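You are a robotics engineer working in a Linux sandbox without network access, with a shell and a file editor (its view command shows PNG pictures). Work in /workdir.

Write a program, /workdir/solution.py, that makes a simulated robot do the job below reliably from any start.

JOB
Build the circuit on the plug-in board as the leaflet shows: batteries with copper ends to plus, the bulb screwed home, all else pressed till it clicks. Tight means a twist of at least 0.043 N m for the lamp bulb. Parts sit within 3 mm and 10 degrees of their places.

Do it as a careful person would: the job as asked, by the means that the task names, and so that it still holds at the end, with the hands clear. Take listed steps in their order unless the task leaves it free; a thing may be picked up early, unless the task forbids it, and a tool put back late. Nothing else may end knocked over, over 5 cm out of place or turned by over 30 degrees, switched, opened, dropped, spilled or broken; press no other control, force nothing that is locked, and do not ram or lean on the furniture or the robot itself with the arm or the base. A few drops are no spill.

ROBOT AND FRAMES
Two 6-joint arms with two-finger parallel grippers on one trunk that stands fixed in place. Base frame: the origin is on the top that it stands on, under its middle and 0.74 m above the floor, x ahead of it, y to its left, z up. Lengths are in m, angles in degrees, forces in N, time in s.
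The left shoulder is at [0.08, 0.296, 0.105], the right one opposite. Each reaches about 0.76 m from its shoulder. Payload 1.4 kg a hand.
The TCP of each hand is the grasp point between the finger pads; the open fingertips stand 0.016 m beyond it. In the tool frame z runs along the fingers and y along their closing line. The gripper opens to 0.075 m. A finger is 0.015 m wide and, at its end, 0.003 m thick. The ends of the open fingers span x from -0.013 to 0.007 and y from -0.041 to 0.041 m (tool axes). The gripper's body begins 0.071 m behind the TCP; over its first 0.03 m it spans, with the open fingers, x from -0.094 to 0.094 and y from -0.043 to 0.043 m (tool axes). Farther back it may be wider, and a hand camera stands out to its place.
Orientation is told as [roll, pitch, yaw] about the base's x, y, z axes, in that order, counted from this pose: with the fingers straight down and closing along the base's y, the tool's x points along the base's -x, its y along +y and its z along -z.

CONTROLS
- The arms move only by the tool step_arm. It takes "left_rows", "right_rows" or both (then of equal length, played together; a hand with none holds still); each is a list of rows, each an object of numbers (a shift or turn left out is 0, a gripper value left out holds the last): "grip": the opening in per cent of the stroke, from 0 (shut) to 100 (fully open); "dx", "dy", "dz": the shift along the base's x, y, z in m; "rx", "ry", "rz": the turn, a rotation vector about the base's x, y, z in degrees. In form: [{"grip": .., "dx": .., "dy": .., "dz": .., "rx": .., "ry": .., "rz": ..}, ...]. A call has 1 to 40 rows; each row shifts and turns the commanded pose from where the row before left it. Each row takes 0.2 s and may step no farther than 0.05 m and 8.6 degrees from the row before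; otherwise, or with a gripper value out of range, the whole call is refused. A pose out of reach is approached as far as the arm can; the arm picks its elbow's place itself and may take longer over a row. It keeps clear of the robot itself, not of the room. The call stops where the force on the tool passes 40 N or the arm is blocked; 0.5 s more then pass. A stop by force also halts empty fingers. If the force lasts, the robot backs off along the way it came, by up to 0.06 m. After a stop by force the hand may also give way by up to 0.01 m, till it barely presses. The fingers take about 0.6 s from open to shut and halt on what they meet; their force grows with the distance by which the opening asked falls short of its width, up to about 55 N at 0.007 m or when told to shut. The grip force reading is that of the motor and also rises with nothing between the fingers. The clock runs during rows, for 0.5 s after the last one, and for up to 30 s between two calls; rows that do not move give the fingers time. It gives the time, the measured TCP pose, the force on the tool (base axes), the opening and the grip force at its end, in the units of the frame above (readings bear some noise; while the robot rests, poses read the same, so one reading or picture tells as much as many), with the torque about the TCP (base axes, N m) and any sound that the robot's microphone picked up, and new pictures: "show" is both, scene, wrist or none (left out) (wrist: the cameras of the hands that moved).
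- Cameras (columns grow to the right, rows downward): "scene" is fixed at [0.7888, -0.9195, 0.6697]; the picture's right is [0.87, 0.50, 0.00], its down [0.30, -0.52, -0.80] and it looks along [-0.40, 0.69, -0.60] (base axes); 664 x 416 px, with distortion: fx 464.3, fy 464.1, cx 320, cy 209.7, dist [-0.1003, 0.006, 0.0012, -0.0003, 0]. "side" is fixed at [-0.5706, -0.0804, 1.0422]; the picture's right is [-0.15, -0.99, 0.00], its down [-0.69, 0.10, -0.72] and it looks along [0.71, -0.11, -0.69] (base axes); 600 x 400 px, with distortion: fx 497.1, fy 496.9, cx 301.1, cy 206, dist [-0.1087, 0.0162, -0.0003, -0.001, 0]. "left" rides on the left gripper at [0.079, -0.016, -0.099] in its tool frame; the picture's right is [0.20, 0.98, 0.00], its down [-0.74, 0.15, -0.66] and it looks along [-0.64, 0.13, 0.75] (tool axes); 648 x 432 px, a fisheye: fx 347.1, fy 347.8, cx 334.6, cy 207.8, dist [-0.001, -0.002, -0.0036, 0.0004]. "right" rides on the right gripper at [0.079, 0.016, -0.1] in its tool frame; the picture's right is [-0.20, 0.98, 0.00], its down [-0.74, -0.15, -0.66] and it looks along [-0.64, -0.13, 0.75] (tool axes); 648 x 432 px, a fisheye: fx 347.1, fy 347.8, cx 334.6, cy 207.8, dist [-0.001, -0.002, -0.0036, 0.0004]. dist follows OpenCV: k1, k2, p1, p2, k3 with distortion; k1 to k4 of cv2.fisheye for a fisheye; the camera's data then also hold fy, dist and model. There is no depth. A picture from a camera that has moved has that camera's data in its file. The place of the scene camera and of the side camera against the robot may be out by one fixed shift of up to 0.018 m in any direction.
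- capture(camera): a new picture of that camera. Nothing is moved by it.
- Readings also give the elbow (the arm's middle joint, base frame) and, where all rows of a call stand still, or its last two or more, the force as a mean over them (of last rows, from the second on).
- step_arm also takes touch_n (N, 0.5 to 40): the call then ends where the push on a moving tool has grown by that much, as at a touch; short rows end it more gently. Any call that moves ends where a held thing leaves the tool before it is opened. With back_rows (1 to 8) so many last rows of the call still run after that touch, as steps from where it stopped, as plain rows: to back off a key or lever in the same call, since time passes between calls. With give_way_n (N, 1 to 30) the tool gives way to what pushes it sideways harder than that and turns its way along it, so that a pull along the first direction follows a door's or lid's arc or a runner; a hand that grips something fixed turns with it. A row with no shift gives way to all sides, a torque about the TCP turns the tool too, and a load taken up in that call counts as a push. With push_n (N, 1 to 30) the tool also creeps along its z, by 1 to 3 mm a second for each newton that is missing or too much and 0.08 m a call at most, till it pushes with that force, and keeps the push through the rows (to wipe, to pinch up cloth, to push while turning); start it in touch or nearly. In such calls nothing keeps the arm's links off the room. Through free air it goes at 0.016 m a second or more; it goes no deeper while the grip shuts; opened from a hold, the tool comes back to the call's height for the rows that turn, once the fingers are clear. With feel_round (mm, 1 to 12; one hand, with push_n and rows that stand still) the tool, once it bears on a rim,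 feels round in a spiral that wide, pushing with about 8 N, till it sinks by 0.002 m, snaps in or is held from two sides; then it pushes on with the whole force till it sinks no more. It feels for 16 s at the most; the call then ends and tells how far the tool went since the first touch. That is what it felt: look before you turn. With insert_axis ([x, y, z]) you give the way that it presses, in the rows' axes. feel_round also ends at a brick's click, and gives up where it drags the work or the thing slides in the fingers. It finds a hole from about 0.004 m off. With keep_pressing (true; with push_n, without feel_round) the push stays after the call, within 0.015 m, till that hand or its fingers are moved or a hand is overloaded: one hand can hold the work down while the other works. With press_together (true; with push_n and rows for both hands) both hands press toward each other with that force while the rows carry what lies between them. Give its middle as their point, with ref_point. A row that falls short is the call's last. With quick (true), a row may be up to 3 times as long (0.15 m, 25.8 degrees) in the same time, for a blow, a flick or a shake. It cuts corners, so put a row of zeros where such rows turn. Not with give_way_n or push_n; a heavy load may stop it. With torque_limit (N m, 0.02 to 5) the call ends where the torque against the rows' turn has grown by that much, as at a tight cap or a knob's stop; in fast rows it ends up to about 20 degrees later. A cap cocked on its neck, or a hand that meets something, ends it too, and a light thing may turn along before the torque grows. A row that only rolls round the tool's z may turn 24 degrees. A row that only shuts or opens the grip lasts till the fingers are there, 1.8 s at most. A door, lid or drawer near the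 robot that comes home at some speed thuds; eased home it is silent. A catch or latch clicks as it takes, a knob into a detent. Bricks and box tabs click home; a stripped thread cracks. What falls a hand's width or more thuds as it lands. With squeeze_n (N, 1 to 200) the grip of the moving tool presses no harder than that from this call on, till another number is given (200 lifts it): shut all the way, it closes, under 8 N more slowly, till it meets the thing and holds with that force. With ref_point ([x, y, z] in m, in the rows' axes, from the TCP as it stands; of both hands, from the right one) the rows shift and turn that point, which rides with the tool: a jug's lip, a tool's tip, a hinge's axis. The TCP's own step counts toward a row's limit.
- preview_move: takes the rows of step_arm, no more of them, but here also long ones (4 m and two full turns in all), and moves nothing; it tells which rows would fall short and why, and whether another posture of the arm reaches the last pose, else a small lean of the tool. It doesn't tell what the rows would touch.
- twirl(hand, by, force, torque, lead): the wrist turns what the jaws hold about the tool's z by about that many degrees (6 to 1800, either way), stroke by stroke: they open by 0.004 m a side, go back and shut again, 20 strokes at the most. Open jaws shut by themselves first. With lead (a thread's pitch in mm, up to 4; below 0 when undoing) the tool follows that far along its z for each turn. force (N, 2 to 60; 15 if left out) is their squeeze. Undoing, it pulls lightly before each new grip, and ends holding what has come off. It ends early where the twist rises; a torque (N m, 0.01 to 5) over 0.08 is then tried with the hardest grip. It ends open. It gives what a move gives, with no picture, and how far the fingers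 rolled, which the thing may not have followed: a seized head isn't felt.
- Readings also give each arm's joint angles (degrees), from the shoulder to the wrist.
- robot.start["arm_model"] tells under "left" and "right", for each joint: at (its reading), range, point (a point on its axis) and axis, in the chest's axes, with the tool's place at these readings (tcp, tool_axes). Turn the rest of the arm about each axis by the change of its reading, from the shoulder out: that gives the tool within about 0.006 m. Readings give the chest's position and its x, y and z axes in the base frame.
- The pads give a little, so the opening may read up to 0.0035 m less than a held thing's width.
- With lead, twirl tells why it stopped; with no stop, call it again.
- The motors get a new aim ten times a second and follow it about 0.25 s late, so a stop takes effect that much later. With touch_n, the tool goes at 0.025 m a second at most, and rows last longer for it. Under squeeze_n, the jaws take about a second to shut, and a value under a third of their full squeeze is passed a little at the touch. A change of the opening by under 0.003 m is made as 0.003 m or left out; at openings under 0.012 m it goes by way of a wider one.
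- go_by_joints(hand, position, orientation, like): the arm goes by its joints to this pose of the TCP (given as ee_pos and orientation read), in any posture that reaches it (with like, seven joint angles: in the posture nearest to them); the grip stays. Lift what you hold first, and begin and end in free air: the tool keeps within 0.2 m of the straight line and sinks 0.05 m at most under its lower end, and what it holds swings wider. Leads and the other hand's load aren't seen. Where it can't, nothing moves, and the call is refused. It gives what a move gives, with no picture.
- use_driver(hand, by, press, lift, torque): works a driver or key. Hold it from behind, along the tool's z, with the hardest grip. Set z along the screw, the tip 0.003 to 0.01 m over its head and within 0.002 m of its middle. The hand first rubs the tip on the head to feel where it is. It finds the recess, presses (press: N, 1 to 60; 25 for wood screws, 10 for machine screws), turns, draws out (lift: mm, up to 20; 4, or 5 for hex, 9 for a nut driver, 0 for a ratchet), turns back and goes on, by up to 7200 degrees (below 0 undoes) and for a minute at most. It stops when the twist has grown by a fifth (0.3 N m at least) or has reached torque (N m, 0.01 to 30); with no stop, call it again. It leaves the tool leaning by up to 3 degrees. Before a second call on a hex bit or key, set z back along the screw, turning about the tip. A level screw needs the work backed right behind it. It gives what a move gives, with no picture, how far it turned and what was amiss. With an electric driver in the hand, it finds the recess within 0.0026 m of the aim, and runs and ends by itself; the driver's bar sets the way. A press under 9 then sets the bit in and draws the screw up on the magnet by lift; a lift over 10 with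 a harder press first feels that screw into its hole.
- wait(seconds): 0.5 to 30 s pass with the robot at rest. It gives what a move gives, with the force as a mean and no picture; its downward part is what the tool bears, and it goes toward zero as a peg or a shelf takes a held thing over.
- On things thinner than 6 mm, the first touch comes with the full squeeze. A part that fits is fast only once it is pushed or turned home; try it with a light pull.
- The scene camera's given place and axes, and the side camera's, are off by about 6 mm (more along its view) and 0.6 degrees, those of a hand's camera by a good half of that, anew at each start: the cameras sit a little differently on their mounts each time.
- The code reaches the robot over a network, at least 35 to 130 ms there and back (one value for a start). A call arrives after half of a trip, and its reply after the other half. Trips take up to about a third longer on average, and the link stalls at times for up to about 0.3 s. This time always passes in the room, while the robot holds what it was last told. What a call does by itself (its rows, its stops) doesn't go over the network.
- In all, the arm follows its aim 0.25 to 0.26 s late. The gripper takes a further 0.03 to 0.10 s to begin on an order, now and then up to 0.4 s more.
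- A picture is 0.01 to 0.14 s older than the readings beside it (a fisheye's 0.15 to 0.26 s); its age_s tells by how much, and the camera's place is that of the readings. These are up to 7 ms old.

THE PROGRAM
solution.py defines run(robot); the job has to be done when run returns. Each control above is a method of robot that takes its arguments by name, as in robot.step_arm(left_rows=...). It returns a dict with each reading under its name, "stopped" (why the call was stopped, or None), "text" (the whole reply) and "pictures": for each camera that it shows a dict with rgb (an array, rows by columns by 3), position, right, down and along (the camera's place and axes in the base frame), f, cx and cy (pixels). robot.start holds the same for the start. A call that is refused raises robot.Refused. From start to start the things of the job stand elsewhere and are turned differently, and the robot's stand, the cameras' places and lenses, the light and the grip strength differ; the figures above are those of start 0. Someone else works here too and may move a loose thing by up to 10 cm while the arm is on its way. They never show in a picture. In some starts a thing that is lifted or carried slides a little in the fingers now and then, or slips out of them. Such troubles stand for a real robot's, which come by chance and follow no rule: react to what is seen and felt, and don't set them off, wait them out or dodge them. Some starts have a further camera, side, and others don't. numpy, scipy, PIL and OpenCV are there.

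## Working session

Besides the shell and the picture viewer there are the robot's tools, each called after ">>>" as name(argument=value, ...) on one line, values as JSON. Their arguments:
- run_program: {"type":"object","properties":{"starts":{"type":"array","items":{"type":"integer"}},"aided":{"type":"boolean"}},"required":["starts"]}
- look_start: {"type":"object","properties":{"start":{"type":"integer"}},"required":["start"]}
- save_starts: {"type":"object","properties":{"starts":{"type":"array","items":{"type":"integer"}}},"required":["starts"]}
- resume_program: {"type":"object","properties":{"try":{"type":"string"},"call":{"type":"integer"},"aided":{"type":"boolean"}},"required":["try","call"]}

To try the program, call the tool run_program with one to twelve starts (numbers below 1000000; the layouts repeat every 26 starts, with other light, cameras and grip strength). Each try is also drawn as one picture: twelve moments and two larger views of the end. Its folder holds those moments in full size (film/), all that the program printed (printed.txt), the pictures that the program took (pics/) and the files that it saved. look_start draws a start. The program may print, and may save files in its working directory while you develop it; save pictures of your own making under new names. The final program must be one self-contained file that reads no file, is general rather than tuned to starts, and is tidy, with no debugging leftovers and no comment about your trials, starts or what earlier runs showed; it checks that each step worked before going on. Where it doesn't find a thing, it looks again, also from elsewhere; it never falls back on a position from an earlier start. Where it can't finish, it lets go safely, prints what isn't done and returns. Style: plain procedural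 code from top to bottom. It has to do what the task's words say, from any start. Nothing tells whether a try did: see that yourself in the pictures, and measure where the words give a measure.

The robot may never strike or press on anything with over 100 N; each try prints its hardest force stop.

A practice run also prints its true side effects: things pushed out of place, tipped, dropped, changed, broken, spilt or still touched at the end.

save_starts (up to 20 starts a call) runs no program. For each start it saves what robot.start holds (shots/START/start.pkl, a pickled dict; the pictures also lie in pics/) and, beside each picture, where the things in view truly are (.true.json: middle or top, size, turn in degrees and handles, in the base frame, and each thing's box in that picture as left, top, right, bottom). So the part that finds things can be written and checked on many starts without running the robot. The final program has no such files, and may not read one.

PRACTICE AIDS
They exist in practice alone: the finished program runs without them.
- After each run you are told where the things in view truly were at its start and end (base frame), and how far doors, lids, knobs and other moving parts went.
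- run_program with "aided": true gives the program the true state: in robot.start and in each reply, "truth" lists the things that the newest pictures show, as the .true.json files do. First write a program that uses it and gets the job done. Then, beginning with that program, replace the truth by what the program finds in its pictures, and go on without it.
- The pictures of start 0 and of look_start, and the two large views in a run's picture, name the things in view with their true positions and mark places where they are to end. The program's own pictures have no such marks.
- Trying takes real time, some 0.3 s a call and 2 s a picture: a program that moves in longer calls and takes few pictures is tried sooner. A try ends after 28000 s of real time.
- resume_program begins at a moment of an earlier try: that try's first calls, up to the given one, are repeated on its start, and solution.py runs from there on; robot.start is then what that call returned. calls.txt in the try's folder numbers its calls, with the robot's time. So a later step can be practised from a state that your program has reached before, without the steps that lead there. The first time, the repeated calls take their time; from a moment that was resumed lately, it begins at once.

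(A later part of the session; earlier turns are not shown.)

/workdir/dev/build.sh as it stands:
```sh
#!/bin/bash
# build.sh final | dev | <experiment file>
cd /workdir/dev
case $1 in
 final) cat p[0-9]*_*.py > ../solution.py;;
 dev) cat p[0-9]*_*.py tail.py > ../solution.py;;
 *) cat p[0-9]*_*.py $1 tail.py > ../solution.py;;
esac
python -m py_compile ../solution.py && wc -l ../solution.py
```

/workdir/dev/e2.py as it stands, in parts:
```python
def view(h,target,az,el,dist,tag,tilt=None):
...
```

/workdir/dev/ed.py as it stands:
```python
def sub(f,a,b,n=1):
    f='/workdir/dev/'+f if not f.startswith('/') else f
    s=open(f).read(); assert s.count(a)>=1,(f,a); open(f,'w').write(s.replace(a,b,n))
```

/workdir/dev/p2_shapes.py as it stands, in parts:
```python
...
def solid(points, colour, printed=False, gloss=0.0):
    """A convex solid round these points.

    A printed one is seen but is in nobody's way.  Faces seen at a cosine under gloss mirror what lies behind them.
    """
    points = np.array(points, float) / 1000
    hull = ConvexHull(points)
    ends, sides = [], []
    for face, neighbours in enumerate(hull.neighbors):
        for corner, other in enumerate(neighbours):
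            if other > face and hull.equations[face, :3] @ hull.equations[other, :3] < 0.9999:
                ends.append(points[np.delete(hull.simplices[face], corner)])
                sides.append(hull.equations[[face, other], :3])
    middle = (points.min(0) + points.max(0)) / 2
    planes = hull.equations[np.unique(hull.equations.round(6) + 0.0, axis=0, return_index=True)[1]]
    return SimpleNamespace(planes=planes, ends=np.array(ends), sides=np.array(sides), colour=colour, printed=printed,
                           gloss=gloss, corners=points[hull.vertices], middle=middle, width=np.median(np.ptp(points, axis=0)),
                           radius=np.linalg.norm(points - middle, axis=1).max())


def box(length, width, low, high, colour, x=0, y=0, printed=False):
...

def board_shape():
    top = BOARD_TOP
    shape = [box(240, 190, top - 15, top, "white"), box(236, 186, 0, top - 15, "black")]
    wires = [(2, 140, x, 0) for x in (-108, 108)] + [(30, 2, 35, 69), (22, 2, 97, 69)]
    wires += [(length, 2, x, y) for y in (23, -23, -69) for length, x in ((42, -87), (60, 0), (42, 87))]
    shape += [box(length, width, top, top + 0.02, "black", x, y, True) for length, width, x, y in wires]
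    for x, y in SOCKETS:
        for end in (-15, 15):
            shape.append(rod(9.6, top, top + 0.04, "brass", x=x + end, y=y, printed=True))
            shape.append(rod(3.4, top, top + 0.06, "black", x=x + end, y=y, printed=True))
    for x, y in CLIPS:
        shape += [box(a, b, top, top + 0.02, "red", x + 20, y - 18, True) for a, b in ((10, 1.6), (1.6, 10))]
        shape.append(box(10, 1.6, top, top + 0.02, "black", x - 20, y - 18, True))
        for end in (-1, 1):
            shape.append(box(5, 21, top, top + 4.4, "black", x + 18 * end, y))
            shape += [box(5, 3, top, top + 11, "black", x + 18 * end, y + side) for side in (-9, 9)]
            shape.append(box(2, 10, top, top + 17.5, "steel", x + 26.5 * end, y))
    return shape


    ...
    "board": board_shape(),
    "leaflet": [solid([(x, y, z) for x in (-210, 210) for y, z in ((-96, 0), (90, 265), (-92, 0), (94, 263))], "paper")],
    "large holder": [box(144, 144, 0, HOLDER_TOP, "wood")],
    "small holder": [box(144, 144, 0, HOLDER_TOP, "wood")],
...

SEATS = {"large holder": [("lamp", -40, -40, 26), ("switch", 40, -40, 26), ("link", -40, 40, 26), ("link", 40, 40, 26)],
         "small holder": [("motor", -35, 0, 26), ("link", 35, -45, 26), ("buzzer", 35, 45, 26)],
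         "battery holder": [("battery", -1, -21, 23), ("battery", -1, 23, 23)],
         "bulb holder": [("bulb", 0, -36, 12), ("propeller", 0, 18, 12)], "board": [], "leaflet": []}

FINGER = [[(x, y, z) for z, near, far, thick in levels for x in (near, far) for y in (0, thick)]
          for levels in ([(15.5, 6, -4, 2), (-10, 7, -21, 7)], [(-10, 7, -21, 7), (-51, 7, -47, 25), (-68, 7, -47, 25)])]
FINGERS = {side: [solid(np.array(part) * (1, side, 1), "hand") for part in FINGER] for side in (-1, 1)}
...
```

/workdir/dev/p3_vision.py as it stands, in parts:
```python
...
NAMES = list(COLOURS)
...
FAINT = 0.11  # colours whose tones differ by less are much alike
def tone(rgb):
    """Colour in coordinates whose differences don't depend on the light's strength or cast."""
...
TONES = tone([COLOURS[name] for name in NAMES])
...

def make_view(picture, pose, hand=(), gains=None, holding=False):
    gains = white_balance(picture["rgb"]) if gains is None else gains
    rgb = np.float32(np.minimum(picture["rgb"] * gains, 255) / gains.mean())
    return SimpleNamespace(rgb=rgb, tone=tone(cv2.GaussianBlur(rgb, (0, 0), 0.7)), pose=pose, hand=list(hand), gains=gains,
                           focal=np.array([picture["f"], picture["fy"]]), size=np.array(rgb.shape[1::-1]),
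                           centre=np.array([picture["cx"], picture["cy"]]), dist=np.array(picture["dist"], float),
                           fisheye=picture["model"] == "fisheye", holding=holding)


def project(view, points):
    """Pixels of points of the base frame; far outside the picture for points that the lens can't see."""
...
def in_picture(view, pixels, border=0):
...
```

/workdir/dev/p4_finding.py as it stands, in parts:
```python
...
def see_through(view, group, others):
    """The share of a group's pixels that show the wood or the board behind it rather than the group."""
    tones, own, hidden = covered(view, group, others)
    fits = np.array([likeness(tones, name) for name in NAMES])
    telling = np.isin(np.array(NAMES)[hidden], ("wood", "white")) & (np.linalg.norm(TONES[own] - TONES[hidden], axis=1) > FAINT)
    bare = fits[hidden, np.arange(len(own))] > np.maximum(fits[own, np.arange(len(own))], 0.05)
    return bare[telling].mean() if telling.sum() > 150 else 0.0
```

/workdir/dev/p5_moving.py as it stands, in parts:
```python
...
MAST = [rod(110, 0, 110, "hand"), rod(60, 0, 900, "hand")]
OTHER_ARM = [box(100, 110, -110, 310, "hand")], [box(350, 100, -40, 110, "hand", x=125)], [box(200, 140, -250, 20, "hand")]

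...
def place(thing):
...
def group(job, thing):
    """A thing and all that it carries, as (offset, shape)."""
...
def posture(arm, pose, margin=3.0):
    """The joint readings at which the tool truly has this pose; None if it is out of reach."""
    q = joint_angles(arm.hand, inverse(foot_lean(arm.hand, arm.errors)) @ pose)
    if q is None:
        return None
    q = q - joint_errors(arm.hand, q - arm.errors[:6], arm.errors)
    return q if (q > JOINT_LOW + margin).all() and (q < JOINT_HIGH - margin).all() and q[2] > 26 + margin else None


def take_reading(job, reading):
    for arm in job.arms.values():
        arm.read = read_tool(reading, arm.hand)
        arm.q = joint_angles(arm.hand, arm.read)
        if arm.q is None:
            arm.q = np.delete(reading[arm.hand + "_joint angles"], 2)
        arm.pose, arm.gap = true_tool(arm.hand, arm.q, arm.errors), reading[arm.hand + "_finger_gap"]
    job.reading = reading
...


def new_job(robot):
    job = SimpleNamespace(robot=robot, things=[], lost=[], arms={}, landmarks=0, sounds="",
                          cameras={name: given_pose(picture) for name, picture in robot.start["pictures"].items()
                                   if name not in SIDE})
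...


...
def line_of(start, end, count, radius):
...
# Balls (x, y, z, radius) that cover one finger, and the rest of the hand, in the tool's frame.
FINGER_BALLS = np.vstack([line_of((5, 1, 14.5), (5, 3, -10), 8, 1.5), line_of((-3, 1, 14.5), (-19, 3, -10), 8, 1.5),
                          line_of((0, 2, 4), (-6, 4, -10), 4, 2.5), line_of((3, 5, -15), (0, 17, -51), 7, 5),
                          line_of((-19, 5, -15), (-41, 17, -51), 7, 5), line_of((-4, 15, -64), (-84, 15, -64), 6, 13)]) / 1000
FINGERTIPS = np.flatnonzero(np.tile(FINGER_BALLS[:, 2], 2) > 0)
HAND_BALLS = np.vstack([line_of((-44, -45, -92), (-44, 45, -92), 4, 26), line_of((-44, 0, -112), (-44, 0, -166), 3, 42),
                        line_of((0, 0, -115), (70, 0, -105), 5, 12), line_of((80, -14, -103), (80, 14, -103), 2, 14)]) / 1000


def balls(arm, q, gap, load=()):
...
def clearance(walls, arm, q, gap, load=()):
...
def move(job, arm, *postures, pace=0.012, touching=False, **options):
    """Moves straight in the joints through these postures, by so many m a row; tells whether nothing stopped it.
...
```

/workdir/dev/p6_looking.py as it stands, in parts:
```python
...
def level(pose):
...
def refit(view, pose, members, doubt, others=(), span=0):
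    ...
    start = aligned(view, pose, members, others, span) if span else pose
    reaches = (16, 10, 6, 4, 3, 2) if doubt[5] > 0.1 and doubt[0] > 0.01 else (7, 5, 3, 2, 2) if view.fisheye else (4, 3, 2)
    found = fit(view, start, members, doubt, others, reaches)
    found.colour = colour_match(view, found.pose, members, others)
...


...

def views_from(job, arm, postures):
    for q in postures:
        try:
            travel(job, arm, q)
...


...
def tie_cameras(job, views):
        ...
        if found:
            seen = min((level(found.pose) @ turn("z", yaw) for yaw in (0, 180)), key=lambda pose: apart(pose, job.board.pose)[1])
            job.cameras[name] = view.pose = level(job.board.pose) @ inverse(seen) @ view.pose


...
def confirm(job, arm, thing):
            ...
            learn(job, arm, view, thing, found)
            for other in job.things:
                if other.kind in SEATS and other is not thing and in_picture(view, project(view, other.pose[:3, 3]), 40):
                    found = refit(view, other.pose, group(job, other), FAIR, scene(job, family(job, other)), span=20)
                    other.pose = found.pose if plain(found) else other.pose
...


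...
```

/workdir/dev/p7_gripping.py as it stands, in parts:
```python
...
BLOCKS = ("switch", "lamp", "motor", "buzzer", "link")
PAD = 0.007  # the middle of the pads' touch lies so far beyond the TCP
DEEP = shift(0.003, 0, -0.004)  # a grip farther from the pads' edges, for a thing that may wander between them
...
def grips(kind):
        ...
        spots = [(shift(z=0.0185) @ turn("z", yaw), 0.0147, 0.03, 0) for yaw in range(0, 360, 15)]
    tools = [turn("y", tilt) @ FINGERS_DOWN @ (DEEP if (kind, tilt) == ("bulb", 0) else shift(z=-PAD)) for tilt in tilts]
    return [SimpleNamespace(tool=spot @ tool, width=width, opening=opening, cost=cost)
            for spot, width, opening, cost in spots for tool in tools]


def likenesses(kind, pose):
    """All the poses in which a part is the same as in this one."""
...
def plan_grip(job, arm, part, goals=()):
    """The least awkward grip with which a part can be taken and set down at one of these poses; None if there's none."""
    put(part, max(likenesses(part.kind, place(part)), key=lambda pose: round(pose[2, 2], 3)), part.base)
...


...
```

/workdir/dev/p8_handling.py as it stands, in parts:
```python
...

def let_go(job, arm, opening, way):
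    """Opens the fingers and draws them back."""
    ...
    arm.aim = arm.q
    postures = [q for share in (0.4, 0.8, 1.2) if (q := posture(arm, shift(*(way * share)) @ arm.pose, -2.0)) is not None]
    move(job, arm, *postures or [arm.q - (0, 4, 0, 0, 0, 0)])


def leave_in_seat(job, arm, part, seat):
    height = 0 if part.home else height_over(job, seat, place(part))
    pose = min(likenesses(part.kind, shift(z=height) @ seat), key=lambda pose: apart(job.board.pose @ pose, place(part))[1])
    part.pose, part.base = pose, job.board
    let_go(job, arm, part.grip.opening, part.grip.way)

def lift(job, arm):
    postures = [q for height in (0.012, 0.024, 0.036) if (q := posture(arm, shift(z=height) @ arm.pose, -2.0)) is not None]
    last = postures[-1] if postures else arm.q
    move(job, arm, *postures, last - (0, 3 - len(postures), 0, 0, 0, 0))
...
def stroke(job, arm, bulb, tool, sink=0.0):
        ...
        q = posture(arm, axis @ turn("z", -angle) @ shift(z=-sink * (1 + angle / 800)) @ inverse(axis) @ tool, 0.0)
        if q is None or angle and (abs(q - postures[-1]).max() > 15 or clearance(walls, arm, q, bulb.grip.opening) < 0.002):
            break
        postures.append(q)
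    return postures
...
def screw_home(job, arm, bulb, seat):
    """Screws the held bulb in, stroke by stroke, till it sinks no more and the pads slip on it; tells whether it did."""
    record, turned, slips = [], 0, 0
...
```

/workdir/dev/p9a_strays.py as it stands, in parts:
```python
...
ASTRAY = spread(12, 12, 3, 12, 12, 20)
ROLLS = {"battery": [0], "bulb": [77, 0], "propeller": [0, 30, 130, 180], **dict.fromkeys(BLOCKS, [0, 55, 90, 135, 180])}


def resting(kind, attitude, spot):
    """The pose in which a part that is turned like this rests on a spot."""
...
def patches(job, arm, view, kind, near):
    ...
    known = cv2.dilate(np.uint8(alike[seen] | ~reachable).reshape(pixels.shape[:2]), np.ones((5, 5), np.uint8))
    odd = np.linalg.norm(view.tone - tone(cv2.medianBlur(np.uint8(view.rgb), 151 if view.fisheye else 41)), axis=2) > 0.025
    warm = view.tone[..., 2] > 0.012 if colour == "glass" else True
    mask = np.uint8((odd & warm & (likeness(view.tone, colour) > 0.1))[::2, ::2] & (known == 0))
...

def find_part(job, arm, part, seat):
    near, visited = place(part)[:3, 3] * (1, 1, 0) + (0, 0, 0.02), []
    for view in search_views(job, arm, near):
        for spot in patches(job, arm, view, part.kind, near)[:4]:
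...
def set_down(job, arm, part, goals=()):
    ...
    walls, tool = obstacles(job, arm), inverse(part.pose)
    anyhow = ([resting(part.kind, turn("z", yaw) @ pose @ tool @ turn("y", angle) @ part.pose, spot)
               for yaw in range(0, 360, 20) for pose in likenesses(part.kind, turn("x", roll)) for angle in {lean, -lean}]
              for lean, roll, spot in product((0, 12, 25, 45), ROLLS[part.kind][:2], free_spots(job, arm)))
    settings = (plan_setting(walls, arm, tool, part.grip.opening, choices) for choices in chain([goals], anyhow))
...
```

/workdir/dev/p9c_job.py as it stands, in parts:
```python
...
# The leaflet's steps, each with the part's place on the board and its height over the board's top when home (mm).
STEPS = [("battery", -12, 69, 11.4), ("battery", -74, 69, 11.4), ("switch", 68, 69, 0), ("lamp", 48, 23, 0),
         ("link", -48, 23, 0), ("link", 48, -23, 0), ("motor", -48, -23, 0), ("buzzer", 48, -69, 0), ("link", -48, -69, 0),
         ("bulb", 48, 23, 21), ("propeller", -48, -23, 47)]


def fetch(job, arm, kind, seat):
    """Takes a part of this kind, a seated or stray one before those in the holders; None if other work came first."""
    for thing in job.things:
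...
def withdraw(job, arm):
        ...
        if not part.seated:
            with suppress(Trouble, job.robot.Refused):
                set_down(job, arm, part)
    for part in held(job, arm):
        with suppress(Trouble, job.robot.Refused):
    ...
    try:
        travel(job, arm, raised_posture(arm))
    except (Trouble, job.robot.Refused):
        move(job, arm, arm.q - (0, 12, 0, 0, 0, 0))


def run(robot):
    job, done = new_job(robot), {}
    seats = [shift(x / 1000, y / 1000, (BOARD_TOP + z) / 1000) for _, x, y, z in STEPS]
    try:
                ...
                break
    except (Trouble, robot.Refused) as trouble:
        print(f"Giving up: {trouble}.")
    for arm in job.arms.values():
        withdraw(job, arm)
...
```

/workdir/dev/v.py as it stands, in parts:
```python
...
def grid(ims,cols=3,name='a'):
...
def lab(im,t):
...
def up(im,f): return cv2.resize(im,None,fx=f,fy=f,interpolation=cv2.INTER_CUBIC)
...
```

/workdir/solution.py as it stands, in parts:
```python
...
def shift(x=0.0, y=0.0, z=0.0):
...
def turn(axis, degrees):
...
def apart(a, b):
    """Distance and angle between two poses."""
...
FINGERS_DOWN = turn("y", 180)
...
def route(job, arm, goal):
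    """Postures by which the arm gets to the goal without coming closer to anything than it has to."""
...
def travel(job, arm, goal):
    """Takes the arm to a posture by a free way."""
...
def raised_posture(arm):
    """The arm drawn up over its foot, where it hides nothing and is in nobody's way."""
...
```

```bash
cd /workdir/dev; cp -r /workdir/dev /workdir/dev_bak_ctx13a; cat p[0-9]*_*.py > /tmp/before.py; python - <<'E'
from ed import sub
sub('p2_shapes.py','''    return SimpleNamespace(planes=planes, ends=np.array(ends), sides=np.array(sides), colour=colour, printed=printed,
                           gloss=gloss, corners=points[hull.vertices], middle=middle, width=np.median(np.ptp(points, axis=0)),
                           radius=np.linalg.norm(points - middle, axis=1).max())''','''    return SimpleNamespace(planes=planes, ends=np.array(ends), sides=np.array(sides), colour=colour, printed=printed,
                           gloss=gloss, corners=points[hull.vertices], middle=middle,
                           width=np.median(np.ptp(points, axis=0)),
                           radius=np.linalg.norm(points - middle, axis=1).max())''')
sub('p2_shapes.py','''    "leaflet": [solid([(x, y, z) for x in (-210, 210) for y, z in ((-96, 0), (90, 265), (-92, 0), (94, 263))], "paper")],''',
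'''    "leaflet": [solid([(x, y, z) for x in (-210, 210) for y, z in ((-96, 0), (90, 265), (-92, 0), (94, 263))],
                      "paper")],''')
sub('p2_shapes.py','''SEATS = {"large holder": [("lamp", -40, -40, 26), ("switch", 40, -40, 26), ("link", -40, 40, 26), ("link", 40, 40, 26)],
         "small holder": [("motor", -35, 0, 26), ("link", 35, -45, 26), ("buzzer", 35, 45, 26)],
         "battery holder": [("battery", -1, -21, 23), ("battery", -1, 23, 23)],
         "bulb holder": [("bulb", 0, -36, 12), ("propeller", 0, 18, 12)], "board": [], "leaflet": []}

FINGER = [[(x, y, z) for z, near, far, thick in levels for x in (near, far) for y in (0, thick)]
          for levels in ([(15.5, 6, -4, 2), (-10, 7, -21, 7)], [(-10, 7, -21, 7), (-51, 7, -47, 25), (-68, 7, -47, 25)])]''',
'''# The things that stand on the table, with the parts that the kit keeps in them.
SEATS = {
    "board": [],
    "leaflet": [],
    "large holder": [("lamp", -40, -40, 26), ("switch", 40, -40, 26), ("link", -40, 40, 26), ("link", 40, 40, 26)],
    "small holder": [("motor", -35, 0, 26), ("link", 35, -45, 26), ("buzzer", 35, 45, 26)],
    "battery holder": [("battery", -1, -21, 23), ("battery", -1, 23, 23)],
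    "bulb holder": [("bulb", 0, -36, 12), ("propeller", 0, 18, 12)],
}

FINGER = [[(x, y, z) for z, near, far, thick in levels for x in (near, far) for y in (0, thick)]
          for levels in ([(15.5, 6, -4, 2), (-10, 7, -21, 7)],
                         [(-10, 7, -21, 7), (-51, 7, -47, 25), (-68, 7, -47, 25)])]''')
sub('p2_shapes.py','def board_shape():\n','def board_shape():\n    """The plate with its printed wires, its sockets, and the clips for the batteries."""\n')
sub('p3_vision.py','''def make_view(picture, pose, hand=(), gains=None, holding=False):
''','''def make_view(picture, pose, hand=(), gains=None, holding=False):
    """A picture with its camera's pose and lens, and the solids of the hand that carries the camera."""
''')
sub('p3_vision.py','''    return SimpleNamespace(rgb=rgb, tone=tone(cv2.GaussianBlur(rgb, (0, 0), 0.7)), pose=pose, hand=list(hand), gains=gains,
                           focal=np.array([picture["f"], picture["fy"]]), size=np.array(rgb.shape[1::-1]),
                           centre=np.array([picture["cx"], picture["cy"]]), dist=np.array(picture["dist"], float),
                           fisheye=picture["model"] == "fisheye", holding=holding)''','''    return SimpleNamespace(rgb=rgb, tone=tone(cv2.GaussianBlur(rgb, (0, 0), 0.7)), gains=gains,
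                           pose=pose, hand=list(hand), holding=holding,
                           focal=np.array([picture["f"], picture["fy"]]), size=np.array(rgb.shape[1::-1]),
                           centre=np.array([picture["cx"], picture["cy"]]), dist=np.array(picture["dist"], float),
                           fisheye=picture["model"] == "fisheye")''')
sub('p4_finding.py','''    telling = np.isin(np.array(NAMES)[hidden], ("wood", "white")) & (np.linalg.norm(TONES[own] - TONES[hidden], axis=1) > FAINT)
''','''    telling = np.isin(np.array(NAMES)[hidden], ("wood", "white"))
    telling &= np.linalg.norm(TONES[own] - TONES[hidden], axis=1) > FAINT
''')
sub('p5_moving.py','''OTHER_ARM = [box(100, 110, -110, 310, "hand")], [box(350, 100, -40, 110, "hand", x=125)], [box(200, 140, -250, 20, "hand")]''',
'''OTHER_ARM = ([box(100, 110, -110, 310, "hand")], [box(350, 100, -40, 110, "hand", x=125)],
             [box(200, 140, -250, 20, "hand")])''')
sub('p5_moving.py','''FINGER_BALLS = np.vstack([line_of((5, 1, 14.5), (5, 3, -10), 8, 1.5), line_of((-3, 1, 14.5), (-19, 3, -10), 8, 1.5),
                          line_of((0, 2, 4), (-6, 4, -10), 4, 2.5), line_of((3, 5, -15), (0, 17, -51), 7, 5),
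                          line_of((-19, 5, -15), (-41, 17, -51), 7, 5), line_of((-4, 15, -64), (-84, 15, -64), 6, 13)]) / 1000
FINGERTIPS = np.flatnonzero(np.tile(FINGER_BALLS[:, 2], 2) > 0)
HAND_BALLS = np.vstack([line_of((-44, -45, -92), (-44, 45, -92), 4, 26), line_of((-44, 0, -112), (-44, 0, -166), 3, 42),
                        line_of((0, 0, -115), (70, 0, -105), 5, 12), line_of((80, -14, -103), (80, 14, -103), 2, 14)]) / 1000''',
'''FINGER_BALLS = np.vstack([
    line_of((5, 1, 14.5), (5, 3, -10), 8, 1.5), line_of((-3, 1, 14.5), (-19, 3, -10), 8, 1.5),
    line_of((0, 2, 4), (-6, 4, -10), 4, 2.5), line_of((3, 5, -15), (0, 17, -51), 7, 5),
    line_of((-19, 5, -15), (-41, 17, -51), 7, 5), line_of((-4, 15, -64), (-84, 15, -64), 6, 13)]) / 1000
FINGERTIPS = np.flatnonzero(np.tile(FINGER_BALLS[:, 2], 2) > 0)
HAND_BALLS = np.vstack([
    line_of((-44, -45, -92), (-44, 45, -92), 4, 26), line_of((-44, 0, -112), (-44, 0, -166), 3, 42),
    line_of((0, 0, -115), (70, 0, -105), 5, 12), line_of((80, -14, -103), (80, 14, -103), 2, 14)]) / 1000''')
sub('p5_moving.py','def take_reading(job, reading):\n','def take_reading(job, reading):\n    """Brings the posture, the true pose and the opening of both arms up to date."""\n')
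sub('p5_moving.py','def new_job(robot):\n','def new_job(robot):\n    """All that is known at the start."""\n')
sub('p6_looking.py','''    reaches = (16, 10, 6, 4, 3, 2) if doubt[5] > 0.1 and doubt[0] > 0.01 else (7, 5, 3, 2, 2) if view.fisheye else (4, 3, 2)
''','''    rough = doubt[5] > 0.1 and doubt[0] > 0.01
    reaches = (16, 10, 6, 4, 3, 2) if rough else (7, 5, 3, 2, 2) if view.fisheye else (4, 3, 2)
''')
sub('p6_looking.py','''            seen = min((level(found.pose) @ turn("z", yaw) for yaw in (0, 180)), key=lambda pose: apart(pose, job.board.pose)[1])
''','''            either_way = [level(found.pose) @ turn("z", yaw) for yaw in (0, 180)]
            seen = min(either_way, key=lambda pose: apart(pose, job.board.pose)[1])
''')
sub('p6_looking.py','''            for other in job.things:
                if other.kind in SEATS and other is not thing and in_picture(view, project(view, other.pose[:3, 3]), 40):
''','''            for other in [other for other in job.things if other.kind in SEATS and other is not thing]:
                if in_picture(view, project(view, other.pose[:3, 3]), 40):
''')
sub('p6_looking.py','def views_from(job, arm, postures):\n','def views_from(job, arm, postures):\n    """Pictures from those of these postures that the arm can get to."""\n')
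sub('p7_gripping.py','''    tools = [turn("y", tilt) @ FINGERS_DOWN @ (DEEP if (kind, tilt) == ("bulb", 0) else shift(z=-PAD)) for tilt in tilts]
''','''    tools = [turn("y", tilt) @ FINGERS_DOWN @ (DEEP if (kind, tilt) == ("bulb", 0) else shift(z=-PAD))
             for tilt in tilts]
''')
sub('p7_gripping.py','''    """The least awkward grip with which a part can be taken and set down at one of these poses; None if there's none."""''','''    """The least awkward grip with which a part can be taken and set down at one of these poses, or None."""''')
sub('p8_handling.py','''def let_go(job, arm, opening, way):''','''def back_off(arm, way, shares):
    """The postures within reach that lie so many times the way back from where the tool is."""
    postures = [posture(arm, shift(*(way * share)) @ arm.pose, -2.0) for share in shares]
    return [q for q in postures if q is not None]


def let_go(job, arm, opening, way):''')
sub('p8_handling.py','''    postures = [q for share in (0.4, 0.8, 1.2) if (q := posture(arm, shift(*(way * share)) @ arm.pose, -2.0)) is not None]
    move(job, arm, *postures or [arm.q - (0, 4, 0, 0, 0, 0)])
''','''    move(job, arm, *back_off(arm, way, (0.4, 0.8, 1.2)) or [arm.q - (0, 4, 0, 0, 0, 0)])
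''')
sub('p8_handling.py','''    pose = min(likenesses(part.kind, shift(z=height) @ seat), key=lambda pose: apart(job.board.pose @ pose, place(part))[1])
    part.pose, part.base = pose, job.board
''','''    poses = likenesses(part.kind, shift(z=height) @ seat)
    part.pose, part.base = min(poses, key=lambda pose: apart(job.board.pose @ pose, place(part))[1]), job.board
''')
sub('p8_handling.py','''    postures = [q for height in (0.012, 0.024, 0.036) if (q := posture(arm, shift(z=height) @ arm.pose, -2.0)) is not None]
''','''    postures = back_off(arm, np.array([0, 0, 0.012]), (1, 2, 3))
''')
sub('p8_handling.py','''        if q is None or angle and (abs(q - postures[-1]).max() > 15 or clearance(walls, arm, q, bulb.grip.opening) < 0.002):
            break
''','''        if q is None:
            break
        if angle and (abs(q - postures[-1]).max() > 15 or clearance(walls, arm, q, bulb.grip.opening) < 0.002):
            break
''')
sub('p8_handling.py','''    """Screws the held bulb in, stroke by stroke, till it sinks no more and the pads slip on it; tells whether it did."""''','''    """Screws the held bulb in, stroke by stroke, till it sinks no more or the pads slip; tells whether it did."""''')
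sub('p9a_strays.py','''ROLLS = {"battery": [0], "bulb": [77, 0], "propeller": [0, 30, 130, 180], **dict.fromkeys(BLOCKS, [0, 55, 90, 135, 180])}''',
'''ROLLS = {"battery": [0], "bulb": [77, 0], "propeller": [0, 30, 130, 180],
         **dict.fromkeys(BLOCKS, [0, 55, 90, 135, 180])}  # the angles about its x at which a part can rest''')
sub('p9a_strays.py','''    odd = np.linalg.norm(view.tone - tone(cv2.medianBlur(np.uint8(view.rgb), 151 if view.fisheye else 41)), axis=2) > 0.025
''','''    background = tone(cv2.medianBlur(np.uint8(view.rgb), 151 if view.fisheye else 41))
    odd = np.linalg.norm(view.tone - background, axis=2) > 0.025
''')
sub('p9a_strays.py','def find_part(job, arm, part, seat):\n','def find_part(job, arm, part, seat):\n    """Searches for a part, first where it was last seen and then all over the table."""\n')
sub('p9a_strays.py','''    anyhow = ([resting(part.kind, turn("z", yaw) @ pose @ tool @ turn("y", angle) @ part.pose, spot)
               for yaw in range(0, 360, 20) for pose in likenesses(part.kind, turn("x", roll)) for angle in {lean, -lean}]
''','''    anyhow = ([resting(part.kind, turn("z", yaw) @ pose @ tool @ turn("y", angle) @ part.pose, spot)
               for yaw, pose, angle in product(range(0, 360, 20), likenesses(part.kind, turn("x", roll)), {lean, -lean})]
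''')
sub('p9c_job.py','''STEPS = [("battery", -12, 69, 11.4), ("battery", -74, 69, 11.4), ("switch", 68, 69, 0), ("lamp", 48, 23, 0),
         ("link", -48, 23, 0), ("link", 48, -23, 0), ("motor", -48, -23, 0), ("buzzer", 48, -69, 0), ("link", -48, -69, 0),
         ("bulb", 48, 23, 21), ("propeller", -48, -23, 47)]''','''STEPS = [("battery", -12, 69, 11.4), ("battery", -74, 69, 11.4),
         ("switch", 68, 69, 0),
         ("lamp", 48, 23, 0), ("link", -48, 23, 0),
         ("link", 48, -23, 0), ("motor", -48, -23, 0),
         ("buzzer", 48, -69, 0), ("link", -48, -69, 0),
         ("bulb", 48, 23, 21),
         ("propeller", -48, -23, 47)]''')
sub('p9c_job.py','def run(robot):\n','def run(robot):\n    """Works through the steps, looks the board over, and does again what has come loose."""\n')
E
./build.sh final;  awk 'length>120{print FILENAME":"FNR": "length": "$0}' p[0-9]*_*.py; grep -n "SEATS" p[0-9]*.py | grep -v "SEATS\[" | cut -c1-140; python - <<'E'
import re
s=open('/workdir/solution.py').read()
print([ (m.start(), len(m.group())) for m in re.finditer(r'\n{4,}',s)], [s[m.end():m.end()+40] for m in re.finditer(r'[^\n]\n\n(?=def |# ---)',s)])
E
```

```text
1956 ../solution.py
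p9a_strays.py:125: 121:                for yaw, pose, angle in product(range(0, 360, 20), likenesses(part.kind, turn("x", roll)), {lean, -lean})]
p2_shapes.py:111:SEATS = {
p5_moving.py:61:    return bool(solids) and distances(faces_of(solids), middle)[0] < (0.025 if kind in SEATS else 0.002)
p6_looking.py:298:            for other in [other for other in job.things if other.kind in SEATS and other is not thing]:
p9a_strays.py:103:    corners = [corners_of(thing.kind, place(thing))[:, :2] for thing in job.things if thing.kind in SEATS]
p9c_job.py:25:        if not stand.sure and stand.kind in SEATS:
[(23176, 4)] ['def shift(x=0.0, y=0.0, z=0.0):\n    pose', 'def line_of(start, end, count, radius):\n', 'def rows_between(poses):\n    steps = [di', 'def root(thing):\n    return thing if thi', 'def can_slide(job, arm, holder, goal):\n ']
```

```bash
cd /workdir/dev; python - <<'E'
from ed import sub
sub('p9a_strays.py','''               for yaw, pose, angle in product(range(0, 360, 20), likenesses(part.kind, turn("x", roll)), {lean, -lean})]
''','''               for yaw in range(0, 360, 20) for pose in likenesses(part.kind, turn("x", roll))
               for angle in {lean, -lean}]
''')
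sub('p9c_job.py','''    try:
        travel(job, arm, raised_posture(arm))
    except (Trouble, job.robot.Refused):
        move(job, arm, arm.q - (0, 12, 0, 0, 0, 0))
''','''    with suppress(Trouble, job.robot.Refused):
        move(job, arm, *route(job, arm, raised_posture(arm)) or [arm.q - (0, 12, 0, 0, 0, 0)], pace=0.04)
''')
sub('p9c_job.py','''    except (Trouble, robot.Refused) as trouble:
        print(f"Giving up: {trouble}.")
''','''    except Exception as trouble:  # whatever ends the work, the hands still have to be taken clear
        print(f"Giving up: {trouble}.")
''')
s=open('p3_vision.py').read().rstrip('\n')+'\n'; open('p3_vision.py','w').write(s)
E
./build.sh final; python - <<'E'
import re
s=open('/workdir/solution.py').read()
print(re.findall(r'\n{4,}',s), [s[m.end():m.end()+40] for m in re.finditer(r'[^\n]\n\n(?=# ---)',s)], max(map(len,s.split('\n'))))
E
grep -n "#" ../solution.py | grep -v -- "-----" | cut -c1-170; grep -n "open(\|pickle\|import" ../solution.py
```

```text
1954 ../solution.py
[] [] 120
246:# The things that stand on the table, with the parts that the kit keeps in them.
272:TOLERANCE, HELD_TOLERANCE = 1.2, 2.2  # pixels within which an edge counts as found; more for what is in the fingers
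273:SHADING = 0.4  # weight of brightness against hue
274:FAINT = 0.11  # colours whose tones differ by less are much alike
602:# Doubts about an arm: joint offsets (deg), lean of its foot (rad), camera mount (m, rad), sag (deg per m of lever).
731:# Balls (x, y, z, radius) that cover one finger, and the rest of the hand, in the tool's frame.
1220:PAD = 0.007  # the middle of the pads' touch lies so far beyond the TCP
1221:DEEP = shift(0.003, 0, -0.004)  # a grip farther from the pads' edges, for a thing that may wander between them
1222:BRUSH = 0.004  # open fingertips may be aimed so far into the top that a part lies on
1223:BERTH = 0.015  # the room that the hand's body and its camera should have
1224:HOPELESS = 260  # the cost from which a plan is given up
1225:LEAD_IN = np.array([0.5, 0, 0, 0, 0.7, 0.7])  # joints that hardly turn come from one side, which takes up their play
1337:RIM = {"battery": 0.013, "bulb": 0.010, "propeller": 0.009, **dict.fromkeys(BLOCKS, 0.012)}  # first touch over the seat
1340:# A part that doesn't enter is aimed aside by these steps in turn; before one of them its hold is checked warily.
1512:STIFFNESS = np.array([80, 80, 80, 10, 10, 10])  # of the joints, in N m per rad
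1513:NOTCH = 7  # degrees between the postures of a stroke
1594:         **dict.fromkeys(BLOCKS, [0, 55, 90, 135, 180])}  # the angles about its x at which a part can rest
1827:# The leaflet's steps, each with the part's place on the board and its height over the board's top when home (mm).
1949:    except Exception as trouble:  # whatever ends the work, the hands still have to be taken clear
7:from contextlib import suppress
8:from itertools import chain, islice, product
9:from types import SimpleNamespace
11:import cv2
12:import numpy as np
13:from scipy.ndimage import distance_transform_edt
14:from scipy.optimize import least_squares
15:from scipy.spatial import ConvexHull
16:from scipy.spatial.transform import Rotation
```

>>> run_program(starts=[496,502])

```text
start 496: the program ran to its end; ended at 991 s after 676 calls; force stops 0; side effects: none; picture: runs/042_start496/film.png
truly, at the start (base frame, m): circuit board middle [0.414, -0.184, 0.02], turned -50.0 degrees; battery middle [0.741, -0.447, 0.023], turned -33.0 degrees; battery middle [0.764, -0.41, 0.023], turned -33.0 degrees; switch block middle [0.541, -0.427, 0.035], turned -54.0 degrees; link block middle [0.136, -0.156, 0.03], turned -35.0 degrees; lamp block middle [0.493, -0.363, 0.036], turned -54.0 degrees; motor block middle [0.104, -0.079, 0.048], turned -35.0 degrees; link block middle [0.558, -0.315, 0.03], turned -54.0 degrees; link block middle [0.605, -0.38, 0.03], turned -54.0 degrees; buzzer block middle [0.187, -0.082, 0.035], turned -35.0 degrees; lamp bulb middle [0.146, 0.082, 0.03], turned -28.0 degrees; toy propeller middle [0.175, 0.128, 0.023], turned -28.0 degrees; bulb holder middle [0.163, 0.114, 0.011], turned -28.0 degrees; leaflet middle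 [0.604, -0.029, 0.133], turned -40.0 degrees; small block holder middle [0.133, -0.099, 0.013], turned -35.0 degrees
truly, at the end (base frame, m): circuit board middle [0.414, -0.184, 0.02], turned -50.0 degrees; battery middle [0.455, -0.126, 0.038], turned -50.0 degrees; battery middle [0.42, -0.082, 0.033], turned -51.0 degrees; switch block middle [0.511, -0.192, 0.031], turned -50.0 degrees; link block middle [0.401, -0.132, 0.026], turned 130.0 degrees; lamp block middle [0.462, -0.206, 0.032], turned -51.0 degrees; motor block middle [0.366, -0.161, 0.044], turned -51.0 degrees; link block middle [0.427, -0.235, 0.026], turned -50.0 degrees; link block middle [0.33, -0.191, 0.026], turned -50.0 degrees; buzzer block middle [0.391, -0.265, 0.031], turned 130.0 degrees; lamp bulb middle [0.462, -0.206, 0.06], turned 148.0 degrees; toy propeller middle [0.366, -0.166, 0.08], turned -80.0 degrees
the battery needs another grip; trying again
the battery slipped out; trying again
the battery couldn't be gripped; trying again
The circuit is built.

start 502: the program ran to its end; ended at 723 s after 516 calls; force stops 0; side effects: none; picture: runs/042_start502/film.png
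truly, at the start (base frame, m): circuit board middle [0.343, -0.261, 0.02], turned -39.0 degrees; battery middle [0.529, -0.589, 0.023], turned -61.0 degrees; battery middle [0.568, -0.568, 0.023], turned -61.0 degrees; switch block middle [0.508, -0.48, 0.035], turned -43.0 degrees; link block middle [0.149, -0.173, 0.03], turned -53.0 degrees; lamp block middle [0.45, -0.425, 0.036], turned -43.0 degrees; motor block middle [0.143, -0.09, 0.048], turned -53.0 degrees; link block middle [0.505, -0.367, 0.03], turned -43.0 degrees; link block middle [0.563, -0.422, 0.03], turned -43.0 degrees; buzzer block middle [0.221, -0.119, 0.035], turned -53.0 degrees; lamp bulb middle [0.109, 0.07, 0.03], turned -15.0 degrees; toy propeller middle [0.127, 0.121, 0.023], turned -15.0 degrees; bulb holder middle [0.118, 0.105, 0.011], turned -15.0 degrees; battery holder middle [0.548, -0.58, 0.011], turned -61.0 degrees; large block holder middle [0.507, -0.423, 0.013], turned -43.0 degrees; small block holder middle [0.164, -0.118, 0.013], turned -53.0 degrees
truly, at the end (base frame, m): circuit board middle [0.343, -0.261, 0.02], turned -39.0 degrees; battery middle [0.376, -0.199, 0.033], turned -39.0 degrees; battery middle [0.328, -0.16, 0.033], turned -39.0 degrees; switch block middle [0.439, -0.25, 0.031], turned -39.0 degrees; link block middle [0.32, -0.213, 0.026], turned 141.0 degrees; lamp block middle [0.394, -0.273, 0.032], turned -39.0 degrees; motor block middle [0.291, -0.249, 0.044], turned 141.0 degrees; link block middle [0.365, -0.309, 0.026], turned -39.0 degrees; link block middle [0.262, -0.284, 0.026], turned -39.0 degrees; buzzer block middle [0.337, -0.345, 0.031], turned 141.0 degrees; lamp bulb middle [0.394, -0.273, 0.06], turned -80.0 degrees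; toy propeller middle [0.295, -0.25, 0.08], turned -19.0 degrees
The circuit is built.
```

```bash
cd /workdir/runs/042_start496; ls; ls pics | wc -l; cat printed.txt; head -5 calls.txt | cut -c1-300; wc -l calls.txt; ls pics | sed -n '1,8p'; ls film
```

```text
calls.txt
film
film.png
pics
printed.txt
solution.py
308
the battery needs another grip; trying again
the battery slipped out; trying again
the battery couldn't be gripped; trying again
The circuit is built.
1 3.0 s step_arm
2 6.2 s step_arm
3 6.2 s capture
4 6.3 s capture
5 11.1 s step_arm
676 calls.txt
000_left.json
000_left.png
000_right.json
000_right.png
000_scene.json
000_scene.png
000_side.json
000_side.png
00_0s.png
01_25s.png
02_74s.png
03_136s.png
04_193s.png
05_241s.png
06_338s.png
07_418s.png
08_578s.png
09_717s.png
10_931s.png
11_991s.png
```

View /workdir/runs/042_start496/film.png

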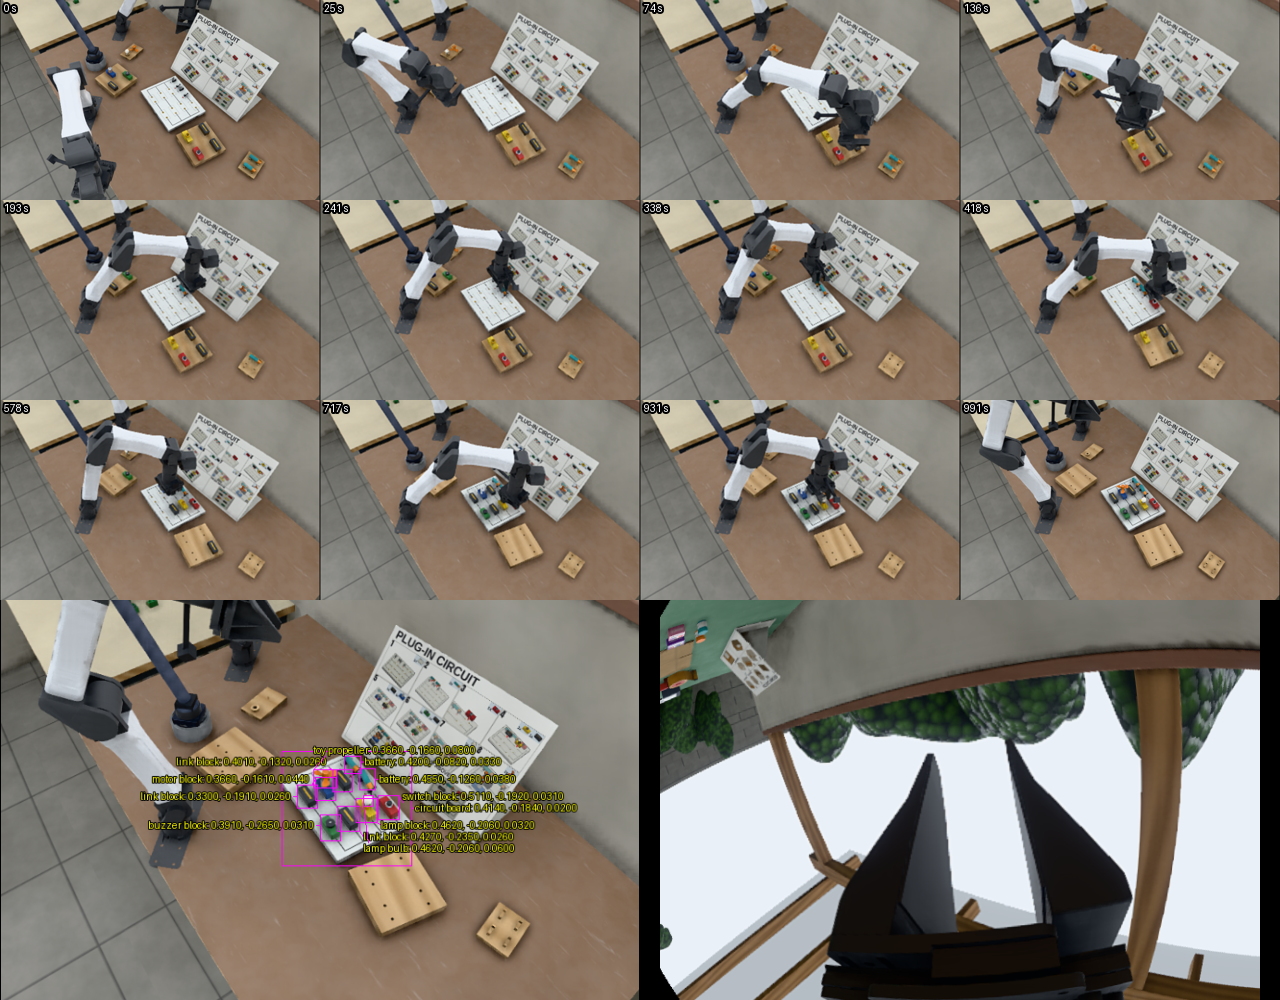

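```bash
cd /workdir/runs/042_start496; awk '$2>100 && $2<290{printf "%s:%.0f%s ", $1,$2,substr($4,1,1)}' calls.txt; echo; ls pics | grep png | sed -n '5,70p' | tr '\n' ' '; cat pics/020_right.json 2>/dev/null | head -30; sed -n 1,40p /workdir/dev/v.py
```

```text
31:105s 32:107s 33:107c 34:108s 35:108c 36:112s 37:113s 38:115s 39:117s 40:118s 41:119s 42:121s 43:123s 44:123c 45:136s 46:140s 47:140c 48:141s 49:141c 50:145s 51:146s 52:146c 53:148s 54:148c 55:150s 56:151s 57:153s 58:157s 59:157c 60:160s 61:163s 62:163c 63:164s 64:164c 65:167s 66:167c 67:169s 68:170s 69:171c 70:172s 71:172c 72:173s 73:174s 74:175s 75:178s 76:179s 77:179c 78:181s 79:181c 80:182s 81:183s 82:184s 83:186s 84:187s 85:188s 86:189s 87:190s 88:191s 89:193s 90:193c 91:195s 92:201s 93:201c 94:202s 95:202c 96:204s 97:204s 98:206s 99:207s 100:209s 101:213s 102:213c 103:216s 104:218s 105:218c 106:220s 107:220c 108:221s 109:222s 110:224s 111:225s 112:226s 113:227s 114:228s 115:229s 116:231s 117:231c 118:232s 119:238s 120:238c 121:239s 122:239c 123:241s 124:242s 125:243s 126:244s 127:246s 128:247s 129:248s 130:249s 131:251s 132:251c 133:252s 134:253s 135:253c 136:254s 137:254c 138:256s 139:257s 140:259s 141:260s 142:261s 143:262s 144:263s 145:264s 146:266s 147:266c 148:267s 149:268s 150:268c 151:270s 152:270c 153:271s 154:272s 155:274s 156:275s 157:276s 158:277s 159:279s 160:280s 161:282s 162:282c 163:284s 
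004_scene.png 005_side.png 007_right.png 010_right.png 012_right.png 015_right.png 017_right.png 020_right.png 022_right.png 025_right.png 028_right.png 030_right.png 033_right.png 036_right.png 039_right.png 043_right.png 045_right.png 056_right.png 060_right.png 062_right.png 066_right.png 068_right.png 074_right.png 078_right.png 080_right.png 082_right.png 085_right.png 088_right.png 094_right.png 096_right.png 109_right.png 112_right.png 114_right.png 122_right.png 126_right.png 128_right.png 139_right.png 142_right.png 144_right.png 155_right.png 158_right.png 161_right.png 171_right.png 175_right.png 177_right.png 187_right.png 191_right.png 193_right.png 200_right.png 202_right.png 210_right.png 213_right.png 215_right.png 224_right.png 227_right.png 229_right.png 239_right.png 242_right.png 244_right.png 250_right.png 252_right.png 256_right.png 259_right.png 263_right.png 266_right.png 270_right.png {"position": [0.1379, -0.1574, 0.1815], "right": [0.0066, 0.996, 0.0893], "down": [0.3151, -0.0868, 0.9451], "along": [0.9491, 0.0219, -0.3144], "f": 347.1, "cx": 334.6, "cy": 207.8, "fy": 347.8, "dist": [-0.001, -0.002, -0.0036, 0.0004], "model": "fisheye", "age_s": 0.194}import cv2,numpy as np,pickle,glob
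def bgr(p): return np.ascontiguousarray(p['rgb'][:,:,::-1])
def grid(ims,cols=3,name='a'):
    H=max(i.shape[0] for i in ims);W=max(i.shape[1] for i in ims)
    ims=[cv2.copyMakeBorder(i,0,H-i.shape[0],0,W-i.shape[1],0) for i in ims]
    while len(ims)%cols: ims.append(ims[0]*0)
    cv2.imwrite(f'/workdir/v/{name}.jpg',np.vstack([np.hstack(ims[j:j+cols]) for j in range(0,len(ims),cols)]),[1,92])
def lab(im,t):
    im=im.copy(); cv2.putText(im,str(t),(4,16),0,.55,(0,0,0),3); cv2.putText(im,str(t),(4,16),0,.55,(255,255,255),1); return im
def up(im,f): return cv2.resize(im,None,fx=f,fy=f,interpolation=cv2.INTER_CUBIC)
def log(n): return pickle.load(open(glob.glob(f'/workdir/runs/{n:03d}_*/log.pkl')[0],'rb'))
def pics(L): return [(t,c,p) for n,t,k,r in L for c,p in r.get('pictures',{}).items()]
```

```bash
cd /workdir/runs/042_start496; grep -c capture calls.txt; ls pics | grep -c png; sed -n 1,45p calls.txt | tr '\n' ';'; grep -v "step_arm$\|capture$" calls.txt | head
```

```text
150
154
1 3.0 s step_arm;2 6.2 s step_arm;3 6.2 s capture;4 6.3 s capture;5 11.1 s step_arm;6 11.1 s capture;7 18.0 s step_arm;8 18.0 s capture;9 22.8 s step_arm;10 22.9 s capture;11 25.3 s step_arm;12 25.3 s capture;13 29.9 s step_arm;14 30.0 s capture;15 33.0 s step_arm;16 33.0 s capture;17 36.6 s step_arm;18 36.7 s capture;19 42.2 s step_arm;20 42.2 s capture;21 50.2 s step_arm;22 50.2 s capture;23 54.4 s step_arm;24 54.5 s capture;25 60.4 s step_arm;26 60.4 s capture;27 68.4 s step_arm;28 68.5 s capture;29 73.8 s step_arm;30 73.8 s capture;31 104.8 s step_arm;32 107.0 s step_arm;33 107.0 s capture;34 108.3 s step_arm;35 108.4 s capture;36 111.5 s step_arm;37 112.7 s step_arm;38 115.4 s step_arm;39 117.2 s step_arm;40 118.4 s step_arm;41 119.3 s step_arm;42 121.3 s step_arm;43 123.3 s step_arm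;44 123.4 s capture;45 136.3 s step_arm;
```

```bash
cd /workdir/dev; cat > t91.py <<'E'
# t91.py RUNDIR call,call,... [x0,y0,x1,y1] [cols]: crops of pictures of a final-build try
import sys,glob,cv2
from v import grid,lab,up
d=glob.glob('/workdir/runs/'+sys.argv[1]+'*')[0]
caps=[(int(l.split()[0]),float(l.split()[1])) for l in open(d+'/calls.txt') if 'capture' in l]
pics=sorted(p for p in glob.glob(d+'/pics/*.png') if not p.split('/')[-1].startswith('000')); pics.sort(key=lambda p:int(p.split('/')[-1].split('_')[0]))
M={c:(p,t) for (c,t),p in zip(caps,pics)}
box=list(map(int,sys.argv[3].split(','))) if len(sys.argv)>3 else [220,140,440,330]
f=float(sys.argv[5]) if len(sys.argv)>5 else 1.4
grid([lab(up(cv2.imread(M[c][0])[box[1]:box[3],box[0]:box[2]],f),'%d %.0fs'%(c,M[c][1])) for c in map(int,sys.argv[2].split(','))],int(sys.argv[4]) if len(sys.argv)>4 else 4)
E
python t91.py 042_start496 47,49,52,54,59,62,64,66,69,71,77,79,90,93,95,102,105,107,117,120 220,130,440,320 5 1.25
```

```text
(no output)
```

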